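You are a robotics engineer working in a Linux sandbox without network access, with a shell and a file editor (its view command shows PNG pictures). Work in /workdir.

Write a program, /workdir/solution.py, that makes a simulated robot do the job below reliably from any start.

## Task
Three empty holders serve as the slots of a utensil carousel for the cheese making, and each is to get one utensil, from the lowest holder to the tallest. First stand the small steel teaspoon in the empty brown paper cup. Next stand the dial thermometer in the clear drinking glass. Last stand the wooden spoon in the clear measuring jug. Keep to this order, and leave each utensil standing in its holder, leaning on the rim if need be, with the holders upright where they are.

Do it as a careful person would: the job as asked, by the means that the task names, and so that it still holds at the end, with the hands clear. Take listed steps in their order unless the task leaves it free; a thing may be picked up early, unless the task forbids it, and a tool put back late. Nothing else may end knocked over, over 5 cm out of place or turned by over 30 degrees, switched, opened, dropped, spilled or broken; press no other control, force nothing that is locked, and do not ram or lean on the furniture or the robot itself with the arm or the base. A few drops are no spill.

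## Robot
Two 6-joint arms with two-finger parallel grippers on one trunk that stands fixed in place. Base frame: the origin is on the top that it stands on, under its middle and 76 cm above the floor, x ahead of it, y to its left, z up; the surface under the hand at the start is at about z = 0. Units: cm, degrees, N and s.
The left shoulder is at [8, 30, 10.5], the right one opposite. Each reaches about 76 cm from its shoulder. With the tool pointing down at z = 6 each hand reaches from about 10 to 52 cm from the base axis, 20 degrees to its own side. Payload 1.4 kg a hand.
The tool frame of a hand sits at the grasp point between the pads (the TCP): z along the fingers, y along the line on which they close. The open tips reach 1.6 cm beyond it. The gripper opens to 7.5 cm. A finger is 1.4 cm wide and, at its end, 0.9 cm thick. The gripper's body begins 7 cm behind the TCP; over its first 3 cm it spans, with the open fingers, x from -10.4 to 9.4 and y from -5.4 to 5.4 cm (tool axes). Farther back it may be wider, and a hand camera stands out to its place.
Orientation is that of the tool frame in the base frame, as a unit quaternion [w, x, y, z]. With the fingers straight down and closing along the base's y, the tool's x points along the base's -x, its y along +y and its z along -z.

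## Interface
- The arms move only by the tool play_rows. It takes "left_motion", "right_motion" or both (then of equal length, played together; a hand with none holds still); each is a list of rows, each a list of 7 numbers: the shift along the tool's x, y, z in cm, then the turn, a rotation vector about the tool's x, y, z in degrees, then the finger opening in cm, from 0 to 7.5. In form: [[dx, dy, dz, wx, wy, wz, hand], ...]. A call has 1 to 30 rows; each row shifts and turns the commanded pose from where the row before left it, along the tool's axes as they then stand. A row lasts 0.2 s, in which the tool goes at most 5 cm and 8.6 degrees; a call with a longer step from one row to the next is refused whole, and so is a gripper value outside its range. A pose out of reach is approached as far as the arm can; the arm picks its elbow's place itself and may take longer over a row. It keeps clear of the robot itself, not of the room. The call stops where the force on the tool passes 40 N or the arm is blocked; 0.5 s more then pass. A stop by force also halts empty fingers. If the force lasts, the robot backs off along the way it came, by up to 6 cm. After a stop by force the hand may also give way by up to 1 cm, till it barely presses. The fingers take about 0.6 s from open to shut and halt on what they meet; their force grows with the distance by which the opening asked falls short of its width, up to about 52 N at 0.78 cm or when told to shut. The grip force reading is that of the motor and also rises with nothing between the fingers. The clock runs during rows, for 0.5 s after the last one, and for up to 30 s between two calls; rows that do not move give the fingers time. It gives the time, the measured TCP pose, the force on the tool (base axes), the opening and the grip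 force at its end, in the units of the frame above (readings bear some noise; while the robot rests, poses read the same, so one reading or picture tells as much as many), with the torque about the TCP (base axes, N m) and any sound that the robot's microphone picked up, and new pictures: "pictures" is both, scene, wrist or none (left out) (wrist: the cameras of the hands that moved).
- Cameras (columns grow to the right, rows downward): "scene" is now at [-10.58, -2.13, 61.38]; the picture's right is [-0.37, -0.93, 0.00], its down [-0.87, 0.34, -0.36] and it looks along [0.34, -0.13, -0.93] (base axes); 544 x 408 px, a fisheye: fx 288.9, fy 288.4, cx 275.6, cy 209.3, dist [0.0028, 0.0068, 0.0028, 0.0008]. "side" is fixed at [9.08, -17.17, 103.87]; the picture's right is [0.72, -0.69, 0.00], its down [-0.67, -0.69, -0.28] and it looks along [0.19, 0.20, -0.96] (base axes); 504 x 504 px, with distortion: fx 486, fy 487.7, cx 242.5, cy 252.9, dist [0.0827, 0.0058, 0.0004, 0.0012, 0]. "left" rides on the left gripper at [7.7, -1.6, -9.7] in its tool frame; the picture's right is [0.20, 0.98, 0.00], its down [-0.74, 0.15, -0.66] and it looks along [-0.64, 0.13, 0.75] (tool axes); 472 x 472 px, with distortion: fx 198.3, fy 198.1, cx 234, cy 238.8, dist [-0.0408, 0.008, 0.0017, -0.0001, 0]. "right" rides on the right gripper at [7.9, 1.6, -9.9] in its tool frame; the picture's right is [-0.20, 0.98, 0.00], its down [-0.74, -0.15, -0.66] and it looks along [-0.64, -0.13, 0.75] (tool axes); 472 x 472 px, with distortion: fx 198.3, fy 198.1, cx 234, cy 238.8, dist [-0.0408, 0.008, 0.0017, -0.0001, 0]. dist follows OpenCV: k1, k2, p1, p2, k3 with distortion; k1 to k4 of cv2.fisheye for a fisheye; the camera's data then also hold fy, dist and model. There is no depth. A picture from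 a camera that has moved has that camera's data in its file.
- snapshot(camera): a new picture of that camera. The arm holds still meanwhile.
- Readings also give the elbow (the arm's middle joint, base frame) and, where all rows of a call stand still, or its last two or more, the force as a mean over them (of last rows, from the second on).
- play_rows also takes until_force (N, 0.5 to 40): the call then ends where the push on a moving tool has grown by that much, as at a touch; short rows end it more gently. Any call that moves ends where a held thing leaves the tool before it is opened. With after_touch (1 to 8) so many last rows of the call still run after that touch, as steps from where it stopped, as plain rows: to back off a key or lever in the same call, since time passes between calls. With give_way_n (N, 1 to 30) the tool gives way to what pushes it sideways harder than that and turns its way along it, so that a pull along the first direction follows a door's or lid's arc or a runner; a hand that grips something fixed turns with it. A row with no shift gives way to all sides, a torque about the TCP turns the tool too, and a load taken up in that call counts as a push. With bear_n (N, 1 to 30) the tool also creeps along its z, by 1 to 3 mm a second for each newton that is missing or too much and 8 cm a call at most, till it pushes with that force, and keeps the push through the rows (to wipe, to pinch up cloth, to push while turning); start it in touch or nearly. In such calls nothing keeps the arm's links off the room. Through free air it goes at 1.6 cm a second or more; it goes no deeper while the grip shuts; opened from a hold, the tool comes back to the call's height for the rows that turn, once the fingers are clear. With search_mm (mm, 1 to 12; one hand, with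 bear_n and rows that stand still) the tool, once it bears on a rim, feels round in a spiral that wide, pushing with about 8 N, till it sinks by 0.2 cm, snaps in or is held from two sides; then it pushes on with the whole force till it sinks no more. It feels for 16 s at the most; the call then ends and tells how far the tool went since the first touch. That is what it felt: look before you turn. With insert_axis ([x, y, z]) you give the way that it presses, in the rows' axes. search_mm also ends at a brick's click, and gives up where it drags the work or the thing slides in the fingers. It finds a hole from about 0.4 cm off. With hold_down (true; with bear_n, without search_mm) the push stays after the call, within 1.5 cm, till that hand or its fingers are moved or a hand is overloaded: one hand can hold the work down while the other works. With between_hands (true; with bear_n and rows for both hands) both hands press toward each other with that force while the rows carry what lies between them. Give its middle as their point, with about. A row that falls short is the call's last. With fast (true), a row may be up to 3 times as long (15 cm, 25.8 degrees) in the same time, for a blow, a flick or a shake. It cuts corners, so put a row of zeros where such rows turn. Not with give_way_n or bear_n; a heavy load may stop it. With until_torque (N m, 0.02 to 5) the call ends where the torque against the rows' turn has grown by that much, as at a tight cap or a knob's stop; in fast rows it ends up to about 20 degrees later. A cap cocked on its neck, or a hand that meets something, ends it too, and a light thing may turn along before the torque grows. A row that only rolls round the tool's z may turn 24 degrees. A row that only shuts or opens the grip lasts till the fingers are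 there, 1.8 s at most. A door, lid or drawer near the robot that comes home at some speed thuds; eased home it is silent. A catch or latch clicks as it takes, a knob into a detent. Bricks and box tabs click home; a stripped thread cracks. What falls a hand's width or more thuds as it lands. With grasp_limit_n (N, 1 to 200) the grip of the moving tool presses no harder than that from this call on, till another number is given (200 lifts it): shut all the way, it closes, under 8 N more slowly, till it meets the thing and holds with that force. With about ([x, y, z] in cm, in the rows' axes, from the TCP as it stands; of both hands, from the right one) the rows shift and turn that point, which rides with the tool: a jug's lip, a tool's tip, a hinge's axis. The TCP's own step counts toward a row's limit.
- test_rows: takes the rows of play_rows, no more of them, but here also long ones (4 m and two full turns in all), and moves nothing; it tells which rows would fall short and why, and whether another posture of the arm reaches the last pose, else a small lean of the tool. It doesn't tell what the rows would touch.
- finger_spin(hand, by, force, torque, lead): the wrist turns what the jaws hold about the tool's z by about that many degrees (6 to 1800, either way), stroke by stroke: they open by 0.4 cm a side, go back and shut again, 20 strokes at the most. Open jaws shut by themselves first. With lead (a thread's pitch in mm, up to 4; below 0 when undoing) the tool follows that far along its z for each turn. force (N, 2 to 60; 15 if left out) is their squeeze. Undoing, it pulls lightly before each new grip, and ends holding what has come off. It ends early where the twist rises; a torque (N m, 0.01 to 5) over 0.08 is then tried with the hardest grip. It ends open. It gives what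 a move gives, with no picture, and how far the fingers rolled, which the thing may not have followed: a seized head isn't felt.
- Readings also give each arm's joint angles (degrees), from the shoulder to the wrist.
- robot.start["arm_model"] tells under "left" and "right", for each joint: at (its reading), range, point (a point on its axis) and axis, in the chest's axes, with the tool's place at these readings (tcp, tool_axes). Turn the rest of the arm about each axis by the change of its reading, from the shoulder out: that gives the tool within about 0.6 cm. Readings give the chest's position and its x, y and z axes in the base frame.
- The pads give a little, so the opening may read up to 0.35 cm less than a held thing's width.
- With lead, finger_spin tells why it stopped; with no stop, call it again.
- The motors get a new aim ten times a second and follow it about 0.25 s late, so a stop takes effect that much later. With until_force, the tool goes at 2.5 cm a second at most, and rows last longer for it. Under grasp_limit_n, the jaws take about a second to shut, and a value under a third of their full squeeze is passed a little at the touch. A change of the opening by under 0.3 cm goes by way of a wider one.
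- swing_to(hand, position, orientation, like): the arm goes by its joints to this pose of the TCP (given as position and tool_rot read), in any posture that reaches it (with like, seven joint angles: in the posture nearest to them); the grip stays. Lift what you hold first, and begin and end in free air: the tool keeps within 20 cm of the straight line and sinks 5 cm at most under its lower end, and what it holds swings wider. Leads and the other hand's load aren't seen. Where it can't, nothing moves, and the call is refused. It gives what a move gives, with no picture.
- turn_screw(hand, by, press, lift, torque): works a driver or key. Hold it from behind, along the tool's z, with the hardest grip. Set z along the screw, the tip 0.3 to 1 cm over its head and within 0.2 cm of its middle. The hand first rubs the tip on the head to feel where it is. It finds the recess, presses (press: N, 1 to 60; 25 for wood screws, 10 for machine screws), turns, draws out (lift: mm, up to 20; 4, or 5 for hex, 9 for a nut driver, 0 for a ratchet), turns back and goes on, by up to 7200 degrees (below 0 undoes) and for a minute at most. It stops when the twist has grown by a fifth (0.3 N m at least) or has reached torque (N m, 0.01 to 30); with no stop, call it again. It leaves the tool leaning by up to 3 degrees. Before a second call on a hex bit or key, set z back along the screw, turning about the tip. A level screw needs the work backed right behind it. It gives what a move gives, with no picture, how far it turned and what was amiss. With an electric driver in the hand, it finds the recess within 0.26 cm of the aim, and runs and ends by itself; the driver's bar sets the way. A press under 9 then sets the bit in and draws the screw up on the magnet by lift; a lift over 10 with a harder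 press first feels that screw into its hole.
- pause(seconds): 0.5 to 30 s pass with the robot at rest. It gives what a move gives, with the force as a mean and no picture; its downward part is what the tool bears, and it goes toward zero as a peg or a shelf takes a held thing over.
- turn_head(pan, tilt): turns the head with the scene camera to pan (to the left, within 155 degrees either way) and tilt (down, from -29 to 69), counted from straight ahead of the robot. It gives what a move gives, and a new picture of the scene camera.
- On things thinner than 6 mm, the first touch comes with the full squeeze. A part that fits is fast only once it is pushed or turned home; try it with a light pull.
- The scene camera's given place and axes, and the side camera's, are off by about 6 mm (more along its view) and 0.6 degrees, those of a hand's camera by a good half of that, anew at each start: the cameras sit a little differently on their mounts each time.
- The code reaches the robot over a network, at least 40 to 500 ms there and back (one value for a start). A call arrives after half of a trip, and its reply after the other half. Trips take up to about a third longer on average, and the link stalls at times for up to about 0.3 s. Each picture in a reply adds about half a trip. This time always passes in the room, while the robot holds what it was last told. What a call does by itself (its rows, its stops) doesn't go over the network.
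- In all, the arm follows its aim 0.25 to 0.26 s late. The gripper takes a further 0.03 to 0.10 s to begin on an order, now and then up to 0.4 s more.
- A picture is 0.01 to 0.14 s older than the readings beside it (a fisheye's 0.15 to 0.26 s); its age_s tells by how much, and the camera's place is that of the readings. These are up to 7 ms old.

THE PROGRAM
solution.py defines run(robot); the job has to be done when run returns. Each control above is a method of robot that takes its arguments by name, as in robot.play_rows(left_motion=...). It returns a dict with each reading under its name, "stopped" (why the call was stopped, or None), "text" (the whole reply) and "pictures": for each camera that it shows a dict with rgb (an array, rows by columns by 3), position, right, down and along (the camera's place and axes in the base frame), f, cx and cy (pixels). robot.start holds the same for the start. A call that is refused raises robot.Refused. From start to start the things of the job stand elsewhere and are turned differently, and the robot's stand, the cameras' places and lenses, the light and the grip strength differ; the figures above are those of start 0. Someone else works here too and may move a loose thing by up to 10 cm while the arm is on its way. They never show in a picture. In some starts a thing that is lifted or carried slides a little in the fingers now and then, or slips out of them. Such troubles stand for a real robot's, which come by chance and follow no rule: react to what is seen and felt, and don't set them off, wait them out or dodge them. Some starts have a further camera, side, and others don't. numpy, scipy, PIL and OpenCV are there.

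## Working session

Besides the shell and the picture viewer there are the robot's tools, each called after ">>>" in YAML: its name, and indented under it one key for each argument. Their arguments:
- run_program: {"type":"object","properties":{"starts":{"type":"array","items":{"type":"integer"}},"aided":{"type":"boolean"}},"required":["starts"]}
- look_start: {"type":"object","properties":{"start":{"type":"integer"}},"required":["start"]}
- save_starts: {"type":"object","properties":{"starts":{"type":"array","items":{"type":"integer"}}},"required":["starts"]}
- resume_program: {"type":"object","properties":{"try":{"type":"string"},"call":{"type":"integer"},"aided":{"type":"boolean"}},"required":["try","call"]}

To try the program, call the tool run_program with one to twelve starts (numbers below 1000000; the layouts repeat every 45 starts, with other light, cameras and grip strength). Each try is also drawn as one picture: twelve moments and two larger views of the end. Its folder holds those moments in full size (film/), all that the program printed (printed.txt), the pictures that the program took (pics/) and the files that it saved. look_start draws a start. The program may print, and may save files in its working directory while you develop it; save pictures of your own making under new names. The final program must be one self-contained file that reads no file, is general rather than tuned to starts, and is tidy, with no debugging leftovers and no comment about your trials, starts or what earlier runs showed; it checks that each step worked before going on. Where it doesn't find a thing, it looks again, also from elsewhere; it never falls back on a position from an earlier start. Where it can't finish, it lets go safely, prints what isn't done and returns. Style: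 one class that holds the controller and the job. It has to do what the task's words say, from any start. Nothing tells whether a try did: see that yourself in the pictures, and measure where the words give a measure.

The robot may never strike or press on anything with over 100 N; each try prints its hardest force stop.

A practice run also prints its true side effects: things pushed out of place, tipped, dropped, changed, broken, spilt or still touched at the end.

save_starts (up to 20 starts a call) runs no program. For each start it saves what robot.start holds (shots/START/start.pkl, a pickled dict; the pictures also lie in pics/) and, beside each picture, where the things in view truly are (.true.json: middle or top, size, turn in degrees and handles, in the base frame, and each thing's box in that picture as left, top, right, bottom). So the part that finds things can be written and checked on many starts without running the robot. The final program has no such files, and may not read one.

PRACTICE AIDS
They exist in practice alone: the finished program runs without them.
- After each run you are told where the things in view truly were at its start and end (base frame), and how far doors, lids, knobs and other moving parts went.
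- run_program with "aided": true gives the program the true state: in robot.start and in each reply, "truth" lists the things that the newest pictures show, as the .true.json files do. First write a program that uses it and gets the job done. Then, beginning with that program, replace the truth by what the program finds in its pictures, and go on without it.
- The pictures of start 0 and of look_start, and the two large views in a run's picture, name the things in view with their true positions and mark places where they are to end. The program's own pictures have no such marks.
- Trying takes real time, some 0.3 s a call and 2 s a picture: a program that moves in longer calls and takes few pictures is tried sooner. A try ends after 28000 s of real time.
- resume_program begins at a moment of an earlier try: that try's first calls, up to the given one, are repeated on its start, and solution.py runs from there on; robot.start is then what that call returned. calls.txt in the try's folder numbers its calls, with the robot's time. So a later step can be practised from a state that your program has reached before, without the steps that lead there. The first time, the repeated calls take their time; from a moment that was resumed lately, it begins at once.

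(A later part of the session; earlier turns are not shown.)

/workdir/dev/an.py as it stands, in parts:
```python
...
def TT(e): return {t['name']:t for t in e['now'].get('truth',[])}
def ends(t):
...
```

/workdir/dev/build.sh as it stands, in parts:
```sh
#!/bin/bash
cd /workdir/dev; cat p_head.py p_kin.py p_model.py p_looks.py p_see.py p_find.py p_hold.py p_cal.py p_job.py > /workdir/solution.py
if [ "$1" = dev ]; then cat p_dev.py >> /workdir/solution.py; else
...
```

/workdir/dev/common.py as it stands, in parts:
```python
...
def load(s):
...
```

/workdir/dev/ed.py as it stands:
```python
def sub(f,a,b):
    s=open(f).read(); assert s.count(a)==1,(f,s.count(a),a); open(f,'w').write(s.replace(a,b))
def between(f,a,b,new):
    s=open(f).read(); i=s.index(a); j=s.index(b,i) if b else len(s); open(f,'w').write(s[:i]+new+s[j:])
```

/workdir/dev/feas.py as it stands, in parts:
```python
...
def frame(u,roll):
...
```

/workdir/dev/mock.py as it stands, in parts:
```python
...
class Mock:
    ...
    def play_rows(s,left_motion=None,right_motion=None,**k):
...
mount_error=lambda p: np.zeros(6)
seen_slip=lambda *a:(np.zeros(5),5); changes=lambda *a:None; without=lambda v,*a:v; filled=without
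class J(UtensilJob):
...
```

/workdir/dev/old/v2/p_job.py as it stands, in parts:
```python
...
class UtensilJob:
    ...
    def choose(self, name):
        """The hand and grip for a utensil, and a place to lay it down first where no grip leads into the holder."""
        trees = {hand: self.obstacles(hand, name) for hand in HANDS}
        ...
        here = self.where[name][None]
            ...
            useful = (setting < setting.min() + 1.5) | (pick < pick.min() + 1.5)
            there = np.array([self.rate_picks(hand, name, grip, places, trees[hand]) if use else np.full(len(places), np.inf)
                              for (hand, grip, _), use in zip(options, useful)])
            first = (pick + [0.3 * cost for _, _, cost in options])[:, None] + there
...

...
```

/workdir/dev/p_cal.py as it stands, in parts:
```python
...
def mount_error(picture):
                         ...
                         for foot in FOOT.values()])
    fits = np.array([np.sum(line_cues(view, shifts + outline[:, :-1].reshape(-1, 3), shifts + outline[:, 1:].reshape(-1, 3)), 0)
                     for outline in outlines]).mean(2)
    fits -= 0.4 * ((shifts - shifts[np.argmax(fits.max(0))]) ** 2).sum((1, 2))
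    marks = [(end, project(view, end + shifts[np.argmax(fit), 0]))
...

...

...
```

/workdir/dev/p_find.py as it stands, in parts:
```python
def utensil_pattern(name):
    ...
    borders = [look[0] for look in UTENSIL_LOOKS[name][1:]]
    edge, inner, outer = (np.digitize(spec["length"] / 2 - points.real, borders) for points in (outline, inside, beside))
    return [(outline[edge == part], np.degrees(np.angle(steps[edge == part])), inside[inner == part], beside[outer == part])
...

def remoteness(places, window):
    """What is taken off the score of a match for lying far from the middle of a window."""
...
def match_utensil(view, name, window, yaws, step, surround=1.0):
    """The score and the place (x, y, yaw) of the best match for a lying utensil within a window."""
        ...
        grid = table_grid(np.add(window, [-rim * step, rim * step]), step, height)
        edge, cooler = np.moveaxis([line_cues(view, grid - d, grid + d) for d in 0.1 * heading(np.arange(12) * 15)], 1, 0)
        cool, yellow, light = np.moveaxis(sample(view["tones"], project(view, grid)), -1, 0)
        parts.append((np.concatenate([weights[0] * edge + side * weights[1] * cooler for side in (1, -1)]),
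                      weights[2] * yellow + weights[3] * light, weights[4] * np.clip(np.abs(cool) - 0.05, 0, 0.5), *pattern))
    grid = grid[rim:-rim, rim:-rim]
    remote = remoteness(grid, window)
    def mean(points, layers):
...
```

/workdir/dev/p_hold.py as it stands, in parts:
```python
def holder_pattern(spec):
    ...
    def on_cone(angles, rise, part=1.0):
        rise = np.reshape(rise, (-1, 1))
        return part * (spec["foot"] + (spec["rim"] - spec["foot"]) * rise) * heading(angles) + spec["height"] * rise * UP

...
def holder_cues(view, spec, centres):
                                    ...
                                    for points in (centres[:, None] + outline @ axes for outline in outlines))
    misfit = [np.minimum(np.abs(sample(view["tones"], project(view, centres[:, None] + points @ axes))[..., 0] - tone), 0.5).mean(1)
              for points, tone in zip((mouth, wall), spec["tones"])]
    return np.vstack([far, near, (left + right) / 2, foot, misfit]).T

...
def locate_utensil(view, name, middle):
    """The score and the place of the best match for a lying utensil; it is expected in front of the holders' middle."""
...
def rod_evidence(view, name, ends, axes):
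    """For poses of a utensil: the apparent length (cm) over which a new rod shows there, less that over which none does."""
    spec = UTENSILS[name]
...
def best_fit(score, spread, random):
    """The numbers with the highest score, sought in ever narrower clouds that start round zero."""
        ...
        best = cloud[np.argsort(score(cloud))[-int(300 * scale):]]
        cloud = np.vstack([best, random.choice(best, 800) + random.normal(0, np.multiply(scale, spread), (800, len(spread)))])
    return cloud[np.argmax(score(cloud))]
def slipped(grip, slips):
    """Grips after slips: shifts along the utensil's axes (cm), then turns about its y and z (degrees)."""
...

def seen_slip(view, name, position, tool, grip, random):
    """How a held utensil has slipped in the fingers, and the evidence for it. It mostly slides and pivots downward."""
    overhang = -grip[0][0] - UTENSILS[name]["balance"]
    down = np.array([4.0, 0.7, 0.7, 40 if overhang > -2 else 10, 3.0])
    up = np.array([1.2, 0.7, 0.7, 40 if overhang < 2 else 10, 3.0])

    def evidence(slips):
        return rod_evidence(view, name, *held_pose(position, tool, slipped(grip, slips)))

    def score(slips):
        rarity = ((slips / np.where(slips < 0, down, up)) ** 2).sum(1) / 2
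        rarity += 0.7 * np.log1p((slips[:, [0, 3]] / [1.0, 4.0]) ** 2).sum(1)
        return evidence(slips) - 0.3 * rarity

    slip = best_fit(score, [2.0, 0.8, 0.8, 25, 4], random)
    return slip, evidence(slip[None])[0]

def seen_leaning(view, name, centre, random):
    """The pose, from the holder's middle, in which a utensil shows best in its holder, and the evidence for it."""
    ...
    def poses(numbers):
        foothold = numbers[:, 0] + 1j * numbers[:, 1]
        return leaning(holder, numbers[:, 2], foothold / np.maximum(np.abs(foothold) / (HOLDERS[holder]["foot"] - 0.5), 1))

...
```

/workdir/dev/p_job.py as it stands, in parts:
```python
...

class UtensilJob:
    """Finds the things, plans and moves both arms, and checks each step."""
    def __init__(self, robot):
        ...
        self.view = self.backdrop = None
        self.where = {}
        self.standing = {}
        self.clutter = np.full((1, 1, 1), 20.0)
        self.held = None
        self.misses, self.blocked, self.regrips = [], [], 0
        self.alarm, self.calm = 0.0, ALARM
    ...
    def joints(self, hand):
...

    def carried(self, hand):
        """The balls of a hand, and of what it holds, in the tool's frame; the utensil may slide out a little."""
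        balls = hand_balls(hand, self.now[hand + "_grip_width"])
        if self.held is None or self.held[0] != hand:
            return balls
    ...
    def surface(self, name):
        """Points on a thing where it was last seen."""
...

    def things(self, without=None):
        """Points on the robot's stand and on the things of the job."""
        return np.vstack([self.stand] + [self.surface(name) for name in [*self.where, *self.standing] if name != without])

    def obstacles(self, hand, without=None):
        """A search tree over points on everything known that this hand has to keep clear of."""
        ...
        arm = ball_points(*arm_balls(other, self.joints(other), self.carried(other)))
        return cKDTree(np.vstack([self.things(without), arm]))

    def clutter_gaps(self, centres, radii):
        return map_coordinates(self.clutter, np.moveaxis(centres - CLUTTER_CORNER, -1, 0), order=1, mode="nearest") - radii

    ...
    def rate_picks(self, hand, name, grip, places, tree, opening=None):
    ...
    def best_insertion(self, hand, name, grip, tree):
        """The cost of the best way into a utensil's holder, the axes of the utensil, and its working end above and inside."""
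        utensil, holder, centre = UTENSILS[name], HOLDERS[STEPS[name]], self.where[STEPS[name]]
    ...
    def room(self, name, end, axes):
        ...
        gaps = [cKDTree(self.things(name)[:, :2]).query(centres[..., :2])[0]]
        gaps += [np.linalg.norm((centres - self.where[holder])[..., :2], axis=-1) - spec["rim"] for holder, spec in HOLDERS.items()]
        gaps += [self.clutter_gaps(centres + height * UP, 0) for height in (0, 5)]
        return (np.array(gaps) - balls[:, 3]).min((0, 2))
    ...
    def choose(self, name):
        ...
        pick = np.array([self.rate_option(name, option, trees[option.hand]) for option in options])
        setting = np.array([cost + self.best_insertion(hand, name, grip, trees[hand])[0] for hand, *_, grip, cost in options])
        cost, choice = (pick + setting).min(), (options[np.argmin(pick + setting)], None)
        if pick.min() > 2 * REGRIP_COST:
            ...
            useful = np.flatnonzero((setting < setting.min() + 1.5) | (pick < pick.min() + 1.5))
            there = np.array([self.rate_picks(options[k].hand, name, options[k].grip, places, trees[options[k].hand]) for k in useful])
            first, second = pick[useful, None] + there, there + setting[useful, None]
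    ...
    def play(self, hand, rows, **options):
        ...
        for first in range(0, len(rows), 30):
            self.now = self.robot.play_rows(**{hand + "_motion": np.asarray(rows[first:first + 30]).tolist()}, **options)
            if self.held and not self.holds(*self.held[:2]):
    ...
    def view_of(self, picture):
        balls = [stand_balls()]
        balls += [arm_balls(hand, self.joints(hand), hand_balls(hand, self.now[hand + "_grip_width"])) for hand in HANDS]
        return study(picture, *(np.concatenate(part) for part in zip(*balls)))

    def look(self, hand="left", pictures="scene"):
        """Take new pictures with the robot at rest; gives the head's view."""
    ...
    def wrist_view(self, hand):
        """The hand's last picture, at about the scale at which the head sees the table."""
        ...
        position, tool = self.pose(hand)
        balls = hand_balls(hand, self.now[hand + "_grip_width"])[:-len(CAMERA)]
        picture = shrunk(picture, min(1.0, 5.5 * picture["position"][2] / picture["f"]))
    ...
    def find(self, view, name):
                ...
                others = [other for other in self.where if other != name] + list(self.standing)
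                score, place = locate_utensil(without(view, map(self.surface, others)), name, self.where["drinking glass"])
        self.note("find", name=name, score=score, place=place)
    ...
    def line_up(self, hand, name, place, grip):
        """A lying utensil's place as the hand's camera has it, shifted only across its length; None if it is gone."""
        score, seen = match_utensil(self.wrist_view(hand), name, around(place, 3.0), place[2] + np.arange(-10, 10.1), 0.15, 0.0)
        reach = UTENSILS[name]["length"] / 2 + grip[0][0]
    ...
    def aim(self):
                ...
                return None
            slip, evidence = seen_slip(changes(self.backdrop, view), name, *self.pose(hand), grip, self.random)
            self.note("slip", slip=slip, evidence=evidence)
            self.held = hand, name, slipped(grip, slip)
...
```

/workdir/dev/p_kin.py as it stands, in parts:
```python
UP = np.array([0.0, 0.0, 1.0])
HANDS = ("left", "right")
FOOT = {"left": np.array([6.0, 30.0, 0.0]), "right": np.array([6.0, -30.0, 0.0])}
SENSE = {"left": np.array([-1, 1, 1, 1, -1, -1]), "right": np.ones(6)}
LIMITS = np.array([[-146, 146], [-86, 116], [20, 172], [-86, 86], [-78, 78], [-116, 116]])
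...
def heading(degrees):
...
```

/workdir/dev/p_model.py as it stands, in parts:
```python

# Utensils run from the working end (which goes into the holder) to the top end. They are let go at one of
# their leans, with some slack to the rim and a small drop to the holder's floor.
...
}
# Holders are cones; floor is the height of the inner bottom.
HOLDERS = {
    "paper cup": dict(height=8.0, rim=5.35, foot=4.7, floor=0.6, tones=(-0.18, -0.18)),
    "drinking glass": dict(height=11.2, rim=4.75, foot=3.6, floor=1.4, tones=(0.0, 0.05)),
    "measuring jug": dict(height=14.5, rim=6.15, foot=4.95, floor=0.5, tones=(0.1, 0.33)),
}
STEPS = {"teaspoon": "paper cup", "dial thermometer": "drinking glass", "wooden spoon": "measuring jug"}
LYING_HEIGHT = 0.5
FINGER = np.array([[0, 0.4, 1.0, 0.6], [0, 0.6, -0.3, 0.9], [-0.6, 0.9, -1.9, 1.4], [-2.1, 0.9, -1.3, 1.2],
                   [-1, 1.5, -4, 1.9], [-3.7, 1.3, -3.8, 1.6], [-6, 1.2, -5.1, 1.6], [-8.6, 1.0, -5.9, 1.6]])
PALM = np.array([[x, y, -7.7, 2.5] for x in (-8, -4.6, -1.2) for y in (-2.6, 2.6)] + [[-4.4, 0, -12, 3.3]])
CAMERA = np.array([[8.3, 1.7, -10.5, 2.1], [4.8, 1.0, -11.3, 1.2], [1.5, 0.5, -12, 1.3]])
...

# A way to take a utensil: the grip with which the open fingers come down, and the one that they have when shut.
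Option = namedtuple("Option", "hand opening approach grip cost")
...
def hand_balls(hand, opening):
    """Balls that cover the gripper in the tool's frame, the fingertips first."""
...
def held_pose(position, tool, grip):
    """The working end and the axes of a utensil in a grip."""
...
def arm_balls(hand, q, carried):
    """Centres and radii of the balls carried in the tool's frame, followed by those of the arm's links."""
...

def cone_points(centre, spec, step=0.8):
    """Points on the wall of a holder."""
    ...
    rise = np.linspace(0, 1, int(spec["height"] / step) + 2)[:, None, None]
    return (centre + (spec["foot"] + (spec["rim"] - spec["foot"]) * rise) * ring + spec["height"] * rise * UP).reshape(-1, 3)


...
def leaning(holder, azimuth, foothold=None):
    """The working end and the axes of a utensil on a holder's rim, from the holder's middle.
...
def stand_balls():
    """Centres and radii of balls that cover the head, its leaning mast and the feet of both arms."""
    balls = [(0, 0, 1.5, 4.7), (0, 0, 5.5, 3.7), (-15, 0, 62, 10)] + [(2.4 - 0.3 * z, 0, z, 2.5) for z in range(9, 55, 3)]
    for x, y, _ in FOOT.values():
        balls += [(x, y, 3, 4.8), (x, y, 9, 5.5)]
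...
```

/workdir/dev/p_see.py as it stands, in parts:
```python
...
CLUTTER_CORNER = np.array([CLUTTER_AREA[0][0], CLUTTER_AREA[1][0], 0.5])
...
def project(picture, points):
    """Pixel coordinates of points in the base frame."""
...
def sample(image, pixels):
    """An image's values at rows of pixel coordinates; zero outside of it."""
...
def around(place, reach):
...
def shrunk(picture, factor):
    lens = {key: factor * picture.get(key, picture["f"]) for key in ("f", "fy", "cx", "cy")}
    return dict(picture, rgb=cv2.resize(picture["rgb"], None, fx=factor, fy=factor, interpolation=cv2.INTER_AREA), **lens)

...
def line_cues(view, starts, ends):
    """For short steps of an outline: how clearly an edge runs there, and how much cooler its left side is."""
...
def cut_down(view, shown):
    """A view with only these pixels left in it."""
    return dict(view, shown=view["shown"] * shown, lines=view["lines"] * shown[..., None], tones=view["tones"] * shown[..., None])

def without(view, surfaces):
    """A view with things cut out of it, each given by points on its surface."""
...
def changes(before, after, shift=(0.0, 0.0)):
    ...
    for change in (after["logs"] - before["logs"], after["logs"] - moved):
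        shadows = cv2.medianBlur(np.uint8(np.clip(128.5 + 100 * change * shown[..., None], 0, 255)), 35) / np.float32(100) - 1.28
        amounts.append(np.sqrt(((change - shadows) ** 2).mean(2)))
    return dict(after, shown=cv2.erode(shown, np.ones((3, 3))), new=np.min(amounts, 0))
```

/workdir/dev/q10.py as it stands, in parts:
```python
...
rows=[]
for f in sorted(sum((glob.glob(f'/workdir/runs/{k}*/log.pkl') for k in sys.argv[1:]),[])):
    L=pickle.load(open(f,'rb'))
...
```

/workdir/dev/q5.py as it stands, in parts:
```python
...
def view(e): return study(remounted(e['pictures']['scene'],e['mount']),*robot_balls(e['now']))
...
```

View /workdir/runs/036_start152/film.png

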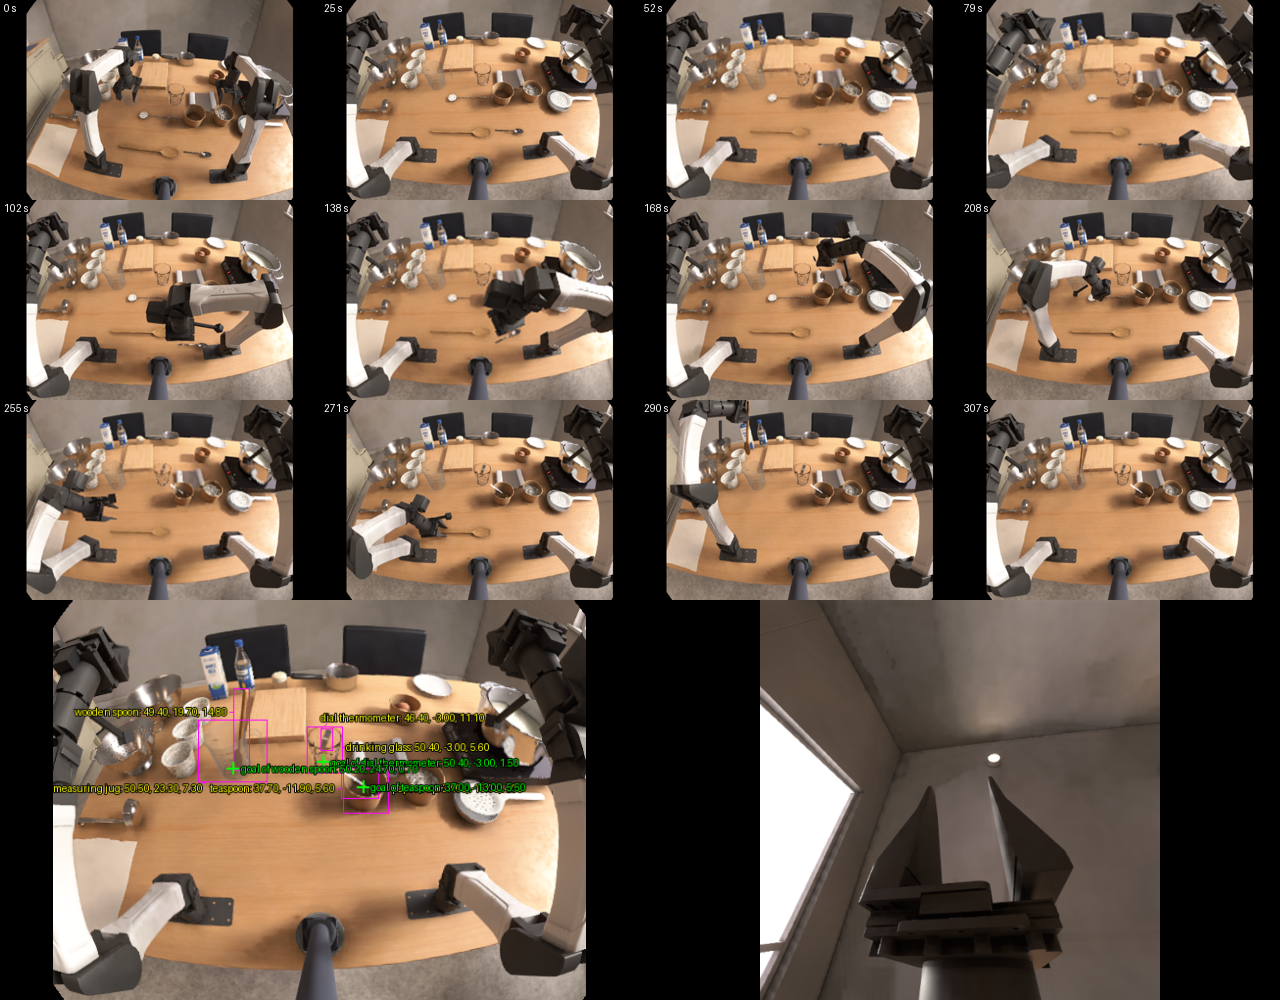

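```bash
cd /workdir/dev; cp p_*.py old/c6/; cat > e2.py <<'EOF'
from ed import *
f='p_model.py'
between(f,'# Utensils run from','# Holders are cones','''# Utensils run from the working end (which goes into the holder) to the top end; distances count from the working end.
# balance: where the weight sits; opening, squeeze: of the fingers that take it; held: the widths that mean a hold;
# leans: the angles at which it goes in; slack: its gap to the rim; drop: its height over the holder's floor when let
# go; seat: how much farther it is fed in to feel for the floor;
# outline: (distance, half width); grips: (distance, cost of choosing it);
# shaft: from where to where it can be taken to be moved out of a tight spot;
# bulge: (distance, height) of the bowl or dial next to the shaft; contrast: how much it stands out in a picture.
UTENSILS = {
    "teaspoon": dict(
        length=14.0, balance=5.5, opening=3.4, squeeze=15, held=(0.06, 1.3),
        leans=(24, 33), slack=3.4, drop=1.6, seat=0.0,
        outline=[(0, 0.3), (0.7, 1.0), (2.2, 1.45), (3.8, 1.1), (4.7, 0.3), (14, 0.5)],
        grips=[(9.3, 0.0), (11.3, 1.0), (7.3, 2.0)],
        shaft=(5.8, 13.2), bulge=(3.8, 1.4), contrast=0.25),
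    "dial thermometer": dict(
        length=24.5, balance=18.0, opening=3.4, squeeze=200, held=(0.08, 0.6),
        leans=(31, 33), slack=1.75, drop=0.0, seat=1.5,
        outline=[(0, 0.2), (19.3, 0.25), (20.3, 1.9), (22, 2.5), (23.7, 1.9), (24.5, 0.4)],
        grips=[(17.3, 0.0), (16.0, 0.3), (14.0, 1.5), (12.0, 3.0)],
        shaft=(1.5, 18.0), bulge=(19.8, 1.2), contrast=0.12),
    "wooden spoon": dict(
        length=29.9, balance=12.0, opening=4.0, squeeze=200, held=(0.7, 1.5),
        leans=(14, 22), slack=2.5, drop=0.9, seat=0.0,
        outline=[(0, 0.4), (1.2, 1.7), (4, 2.4), (6.8, 1.7), (8.6, 0.5), (29.9, 0.5)],
        grips=[(18.5, 0.0), (21.5, 0.5), (25.0, 1.5), (16.0, 0.8), (12.5, 2.0)],
        shaft=(10.0, 28.5), bulge=(7.0, 1.6), contrast=0.22),
}
''')
sub(f,'# Holders are cones; floor is the height of the inner bottom.','''# Holders are cones with a radius at the rim and at the foot; floor is the height of the inner bottom;
# tones: how much cooler than the table the mouth and the wall look.''')
sub(f,'LYING_HEIGHT = 0.5\n','LYING_HEIGHT = 0.5\n\n# The gripper as balls (x, y, z, radius) in the tool\'s frame.\n')
sub(f,'''# A way to take a utensil: the grip with which the open fingers come down, and the one that they have when shut.''',
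'''# A way to take a utensil: the opening and the grip with which the fingers come down, and their grip when shut.''')
sub(f,'''    return (centre + (spec["foot"] + (spec["rim"] - spec["foot"]) * rise) * ring + spec["height"] * rise * UP).reshape(-1, 3)
''','''    return (centre + cone_radius(spec, rise) * ring + spec["height"] * rise * UP).reshape(-1, 3)
''')
sub(f,'''def cone_points(''','''def cone_radius(spec, rise):
    """A holder's radius at a share of its height."""
    return spec["foot"] + (spec["rim"] - spec["foot"]) * rise


def cone_points(''')
sub(f,'''(-15, 0, 62, 10)] + [(2.4 - 0.3 * z, 0, z, 2.5) for z in range(9, 55, 3)]''','''(-15, 0, 62, 10)]
    balls += [(2.4 - 0.3 * z, 0, z, 2.5) for z in range(9, 55, 3)]''')
sub('p_kin.py','''SENSE = {''','''
# The arms: the signs and ranges of the six joints (degrees), and the sizes of the links (cm).
SENSE = {''')
f='p_see.py'
sub(f,'''    return dict(picture, rgb=cv2.resize(picture["rgb"], None, fx=factor, fy=factor, interpolation=cv2.INTER_AREA), **lens)''',
'''    rgb = cv2.resize(picture["rgb"], None, fx=factor, fy=factor, interpolation=cv2.INTER_AREA)
    return dict(picture, rgb=rgb, **lens)''')
sub(f,'''    return dict(view, shown=view["shown"] * shown, lines=view["lines"] * shown[..., None], tones=view["tones"] * shown[..., None])''',
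'''    cues = {key: view[key] * shown[..., None] for key in ("lines", "tones")}
    return dict(view, shown=view["shown"] * shown, **cues)''')
sub(f,'''        shadows = cv2.medianBlur(np.uint8(np.clip(128.5 + 100 * change * shown[..., None], 0, 255)), 35) / np.float32(100) - 1.28
''','''        levels = np.uint8(np.clip(128.5 + 100 * change * shown[..., None], 0, 255))
        shadows = cv2.medianBlur(levels, 35) / np.float32(100) - 1.28
''')
f='p_find.py'
between(f,'''    edge, inner, outer = (np.digitize''','''def remoteness''','''    edge, inner, outer = (np.digitize(spec["length"] / 2 - spots.real, borders) for spots in (outline, inside, beside))
    angles = np.degrees(np.angle(steps))
    return [(outline[edge == part], angles[edge == part], inside[inner == part], beside[outer == part])
            for part in range(len(borders) + 1)]


''')
sub(f,'''        edge, cooler = np.moveaxis([line_cues(view, grid - d, grid + d) for d in 0.1 * heading(np.arange(12) * 15)], 1, 0)
''','''        cues = [line_cues(view, grid - half, grid + half) for half in 0.1 * heading(np.arange(12) * 15)]
        edge, cooler = np.moveaxis(cues, 1, 0)
''')
sub(f,'''                      weights[2] * yellow + weights[3] * light, weights[4] * np.clip(np.abs(cool) - 0.05, 0, 0.5), *pattern))''',
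'''                      weights[2] * yellow + weights[3] * light,
                      weights[4] * np.clip(np.abs(cool) - 0.05, 0, 0.5), *pattern))''')
f='p_hold.py'
sub(f,'''part * (spec["foot"] + (spec["rim"] - spec["foot"]) * rise) * heading(angles)''','''part * cone_radius(spec, rise) * heading(angles)''')
between(f,'''    misfit = [np.minimum(np.abs(sample''','''    return np.vstack([far''','''    tones = [sample(view["tones"], project(view, centres[:, None] + points @ axes))[..., 0] for points in (mouth, wall)]
    misfit = [np.minimum(np.abs(seen - usual), 0.5).mean(1) for seen, usual in zip(tones, spec["tones"])]
''')
sub(f,'''the apparent length (cm) over which a new rod shows there, less that over which none does."""''','''the apparent length (cm) over which a new rod shows, less that over which none does."""''')
sub(f,'''        cloud = np.vstack([best, random.choice(best, 800) + random.normal(0, np.multiply(scale, spread), (800, len(spread)))])''',
'''        others = random.choice(best, 800) + random.normal(0, np.multiply(scale, spread), (800, len(spread)))
        cloud = np.vstack([best, others])''')
sub(f,'''        return leaning(holder, numbers[:, 2], foothold / np.maximum(np.abs(foothold) / (HOLDERS[holder]["foot"] - 0.5), 1))''',
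'''        foothold /= np.maximum(np.abs(foothold) / (HOLDERS[holder]["foot"] - 0.5), 1)
        return leaning(holder, numbers[:, 2], foothold)''')
f='p_cal.py'
between(f,'''    fits = np.array([np.sum(line_cues''','''    fits -= 0.4''','''    steps = [(outline[:, :-1].reshape(-1, 3), outline[:, 1:].reshape(-1, 3)) for outline in outlines]
    fits = np.array([np.sum(line_cues(view, shifts + starts, shifts + ends), 0) for starts, ends in steps]).mean(2)
''')
f='p_job.py'
sub(f,'''        return np.vstack([self.stand] + [self.surface(name) for name in [*self.where, *self.standing] if name != without])''',
'''        names = [name for name in [*self.where, *self.standing] if name != leave_out]
        return np.vstack([self.stand] + [self.surface(name) for name in names])''')
sub(f,'def things(self, without=None)','def things(self, leave_out=None)')
sub(f,'def obstacles(self, hand, without=None)','def obstacles(self, hand, leave_out=None)')
sub(f,'self.things(without)','self.things(leave_out)')
sub(f,'''        return map_coordinates(self.clutter, np.moveaxis(centres - CLUTTER_CORNER, -1, 0), order=1, mode="nearest") - radii''',
'''        """The gaps from balls to the things on the table that are not part of the job."""
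        cells = np.moveaxis(centres - CLUTTER_CORNER, -1, 0)
        return map_coordinates(self.clutter, cells, order=1, mode="nearest") - radii''')
sub(f,'''"""The cost of the best way into a utensil's holder, the axes of the utensil, and its working end above and inside."""''',
'''"""The best way into a utensil's holder: its cost, the utensil's axes, and its working end above and inside."""''')
sub(f,'''[..., :2], axis=-1) - spec["rim"] for holder, spec in HOLDERS.items()]''','''[..., :2], axis=-1) - spec["rim"]
                 for holder, spec in HOLDERS.items()]''')
sub(f,'''trees[hand])[0] for hand, *_, grip, cost in options])''','''trees[hand])[0]
                            for hand, *_, grip, cost in options])''')
sub(f,'''            there = np.array([self.rate_picks(options[k].hand, name, options[k].grip, places, trees[options[k].hand]) for k in useful])''',
'''            there = np.array([self.rate_picks(hand, name, grip, places, trees[hand])
                              for hand, *_, grip, _ in (options[k] for k in useful)])''')
sub(f,'''            self.now = self.robot.play_rows(**{hand + "_motion": np.asarray(rows[first:first + 30]).tolist()}, **options)''',
'''            motion = {hand + "_motion": np.asarray(rows[first:first + 30]).tolist()}
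            self.now = self.robot.play_rows(**motion, **options)''')
sub(f,'''        balls = [stand_balls()]
        balls += [arm_balls(hand, self.joints(hand), hand_balls(hand, self.now[hand + "_grip_width"])) for hand in HANDS]
''','''        """A picture studied with the robot itself cut out of it."""
        balls = [stand_balls()] + [arm_balls(hand, self.joints(hand), self.gripper(hand)) for hand in HANDS]
''')
sub(f,'''    def carried(self, hand):''','''    def gripper(self, hand):
        return hand_balls(hand, self.now[hand + "_grip_width"])

    def carried(self, hand):''')
sub(f,'''        balls = hand_balls(hand, self.now[hand + "_grip_width"])
        if self.held is None''','''        balls = self.gripper(hand)
        if self.held is None''')
sub(f,'''hand_balls(hand, self.now[hand + "_grip_width"])[:-len(CAMERA)]''','''self.gripper(hand)[:-len(CAMERA)]''')
sub(f,'''                score, place = locate_utensil(without(view, map(self.surface, others)), name, self.where["drinking glass"])''',
'''                view = without(view, map(self.surface, others))
                score, place = locate_utensil(view, name, self.where["drinking glass"])''')
sub(f,'''        score, seen = match_utensil(self.wrist_view(hand), name, around(place, 3.0), place[2] + np.arange(-10, 10.1), 0.15, 0.0)''',
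'''        yaws = place[2] + np.arange(-10, 10.1)
        score, seen = match_utensil(self.wrist_view(hand), name, around(place, 3.0), yaws, 0.15, 0.0)''')
between(f,'PARK = ','class UtensilJob','''PARK = np.array([4.0, -42, 100, 18, 0, 0])  # joint angles of a folded arm
HEAD_TILT = 55
LIFTS = (17.0, 9.5, 4.0)  # heights over a grip at which the hand stops to look
CRUISE_FLOOR = 13.0
RIM_CLEARANCE = 7.0
SLIDE = 3.5  # how far a carried utensil may slide out unnoticed
RELEASE_OPENING = 4.5
ROLLS = (0, -20, 20, -45, 45, -70, 70, -100, 100)  # of a utensil about its own length as it goes in
REGRIP_COST = 3.0
NEAR_FOOT = 19.0
SURE, LIKELY, AGREEMENT = 0.72, 0.58, 0.05  # scores of a match, and what each further view that agrees adds
STANDING = 1.0  # evidence from which a utensil counts as standing in its holder
ALARM = 0.45  # sign of a shift from which a thing counts as moved
ATTEMPTS = 30


''')
sub(f,'''        self.where = {}
        self.standing = {}
''','''        self.where = {}  # holders and lying utensils: (x, y, yaw)
        self.standing = {}  # utensils in their holders: (working end, axes)
''')
sub(f,'''        self.held = None
        self.misses, self''','''        self.held = None  # (hand, utensil, grip)
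        self.misses, self''')
EOF
python e2.py && ./build.sh; awk 'length>120{print NR": "$0}' ../solution.py; python - <<'EOF'
import ast,re
s=open('/workdir/solution.py').read(); t=ast.parse(s)
names=[n.name for n in ast.walk(t) if isinstance(n,ast.FunctionDef)]+[x.id for n in t.body if isinstance(n,ast.Assign) for tg in n.targets for x in ast.walk(tg) if isinstance(x,ast.Name)]+[a.asname or a.name for n in t.body if isinstance(n,(ast.Import,ast.ImportFrom)) for a in n.names]
print([n for n in names if len(re.findall(r'\b'+n+r'\b',s))<2])
for fn in ast.walk(t):
    if isinstance(fn,ast.FunctionDef):
        st={x.id for x in ast.walk(fn) if isinstance(x,ast.Name) and isinstance(x.ctx,ast.Store)}|{a.arg for a in fn.args.args}; ld={x.id for x in ast.walk(fn) if isinstance(x,ast.Name) and isinstance(x.ctx,ast.Load)}
        if st-ld-{'_'}: print(fn.name,st-ld-{'_'})
EOF
```

```text
1373 /workdir/solution.py
['__init__']
aim {'evidence'}
```

```bash
cd /workdir/dev; python - <<'EOF'
from ed import *
f='p_hold.py'
between(f,'def seen_slip','def seen_leaning','''def seen_slip(view, name, position, tool, grip, random):
    """How a held utensil has slipped in the fingers. It mostly slides and pivots downward."""
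    overhang = -grip[0][0] - UTENSILS[name]["balance"]
    down = np.array([4.0, 0.7, 0.7, 40 if overhang > -2 else 10, 3.0])
    up = np.array([1.2, 0.7, 0.7, 40 if overhang < 2 else 10, 3.0])

    def score(slips):
        rarity = ((slips / np.where(slips < 0, down, up)) ** 2).sum(1) / 2
        rarity += 0.7 * np.log1p((slips[:, [0, 3]] / [1.0, 4.0]) ** 2).sum(1)
        return rod_evidence(view, name, *held_pose(position, tool, slipped(grip, slips))) - 0.3 * rarity

    return best_fit(score, [2.0, 0.8, 0.8, 25, 4], random)


''')
f='p_job.py'
sub(f,'slip, evidence = seen_slip','slip = seen_slip')
sub(f,'slip=slip, evidence=evidence)','slip=slip, evidence=0.0)')
sub('mock.py','seen_slip=lambda *a:(np.zeros(5),5)','seen_slip=lambda *a:np.zeros(5)')
EOF
./build.sh dev; python mock.py 0 2; cat > judge.py <<'EOF'
"""Summarise aided dev runs: truth at the end against the holders."""
from an import *
for f in sorted(sum((glob.glob(f'/workdir/runs/{k}*/log.pkl') for k in sys.argv[1:]),[])):
    L=pickle.load(open(f,'rb')); first={}; last={}
    for e in L:
        for n,t in TT(e).items(): first.setdefault(n,t); last[n]=t
    o=''
    for n,h in STEPS.items():
        c=np.array(last[h]['centre'][:2])-(1.4*heading(last[h]['yaw'])[:2] if 'jug' in h else 0)
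        end,d=ends(last[n]); r=np.linalg.norm(end[:2]-c)
        o+=f" | {n[:4]} r{r:.1f} z{last[n]['centre'][2]:.1f} mv{np.linalg.norm(np.subtract(last[h]['centre'],first[h]['centre'])):.1f}"
    cnt=lambda t:sum(e['tag']==t for e in L)
    print(f[14:26],'%.0f'%L[-1]['now']['clock'],o,'| ch',cnt('choose'),'grip',cnt('gripped'),'ins',cnt('inside'))
EOF
python judge.py 036
```

```text
1434 /workdir/solution.py
0 m4 13s  | c0.5 l9 | c1.7 r18 | c1.2 l22 t14  
2 m5 17s  | c6.2 LAY | c0.2 r10 | c2.0 r18 | c1.0 l19 t7  
036_start142 356  | teas r4.1 z5.6 mv0.0 | dial r1.3 z11.1 mv0.0 | wood r3.6 z12.9 mv0.1 | ch 6 grip 6 ins 3
036_start143 280  | teas r4.2 z5.6 mv0.0 | dial r1.6 z11.1 mv0.1 | wood r4.0 z12.9 mv0.0 | ch 4 grip 4 ins 3
036_start144 363  | teas r4.1 z5.6 mv0.0 | dial r2.3 z11.2 mv0.0 | wood r3.6 z12.5 mv0.0 | ch 5 grip 4 ins 3
036_start147 199  | teas r4.0 z5.6 mv0.0 | dial r1.3 z11.2 mv0.1 | wood r3.5 z12.6 mv0.0 | ch 3 grip 3 ins 3
036_start148 382  | teas r4.4 z5.2 mv0.1 | dial r1.1 z11.1 mv0.0 | wood r4.1 z12.9 mv0.1 | ch 7 grip 7 ins 3
036_start149 478  | teas r4.1 z5.6 mv0.0 | dial r1.0 z11.1 mv0.0 | wood r4.0 z12.9 mv0.1 | ch 8 grip 6 ins 3
036_start150 280  | teas r4.2 z5.6 mv0.0 | dial r1.7 z11.1 mv0.5 | wood r4.1 z12.9 mv7.8 | ch 5 grip 4 ins 3
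036_start152 307  | teas r4.0 z5.6 mv0.0 | dial r1.2 z11.1 mv0.0 | wood r2.3 z14.8 mv0.0 | ch 5 grip 4 ins 3
036_start153 238  | teas r3.5 z5.7 mv0.0 | dial r1.5 z11.1 mv0.0 | wood r3.8 z13.0 mv0.0 | ch 3 grip 3 ins 3
036_start154 199  | teas r4.2 z5.6 mv0.0 | dial r1.5 z11.1 mv0.0 | wood r4.1 z12.9 mv0.1 | ch 3 grip 3 ins 3
```

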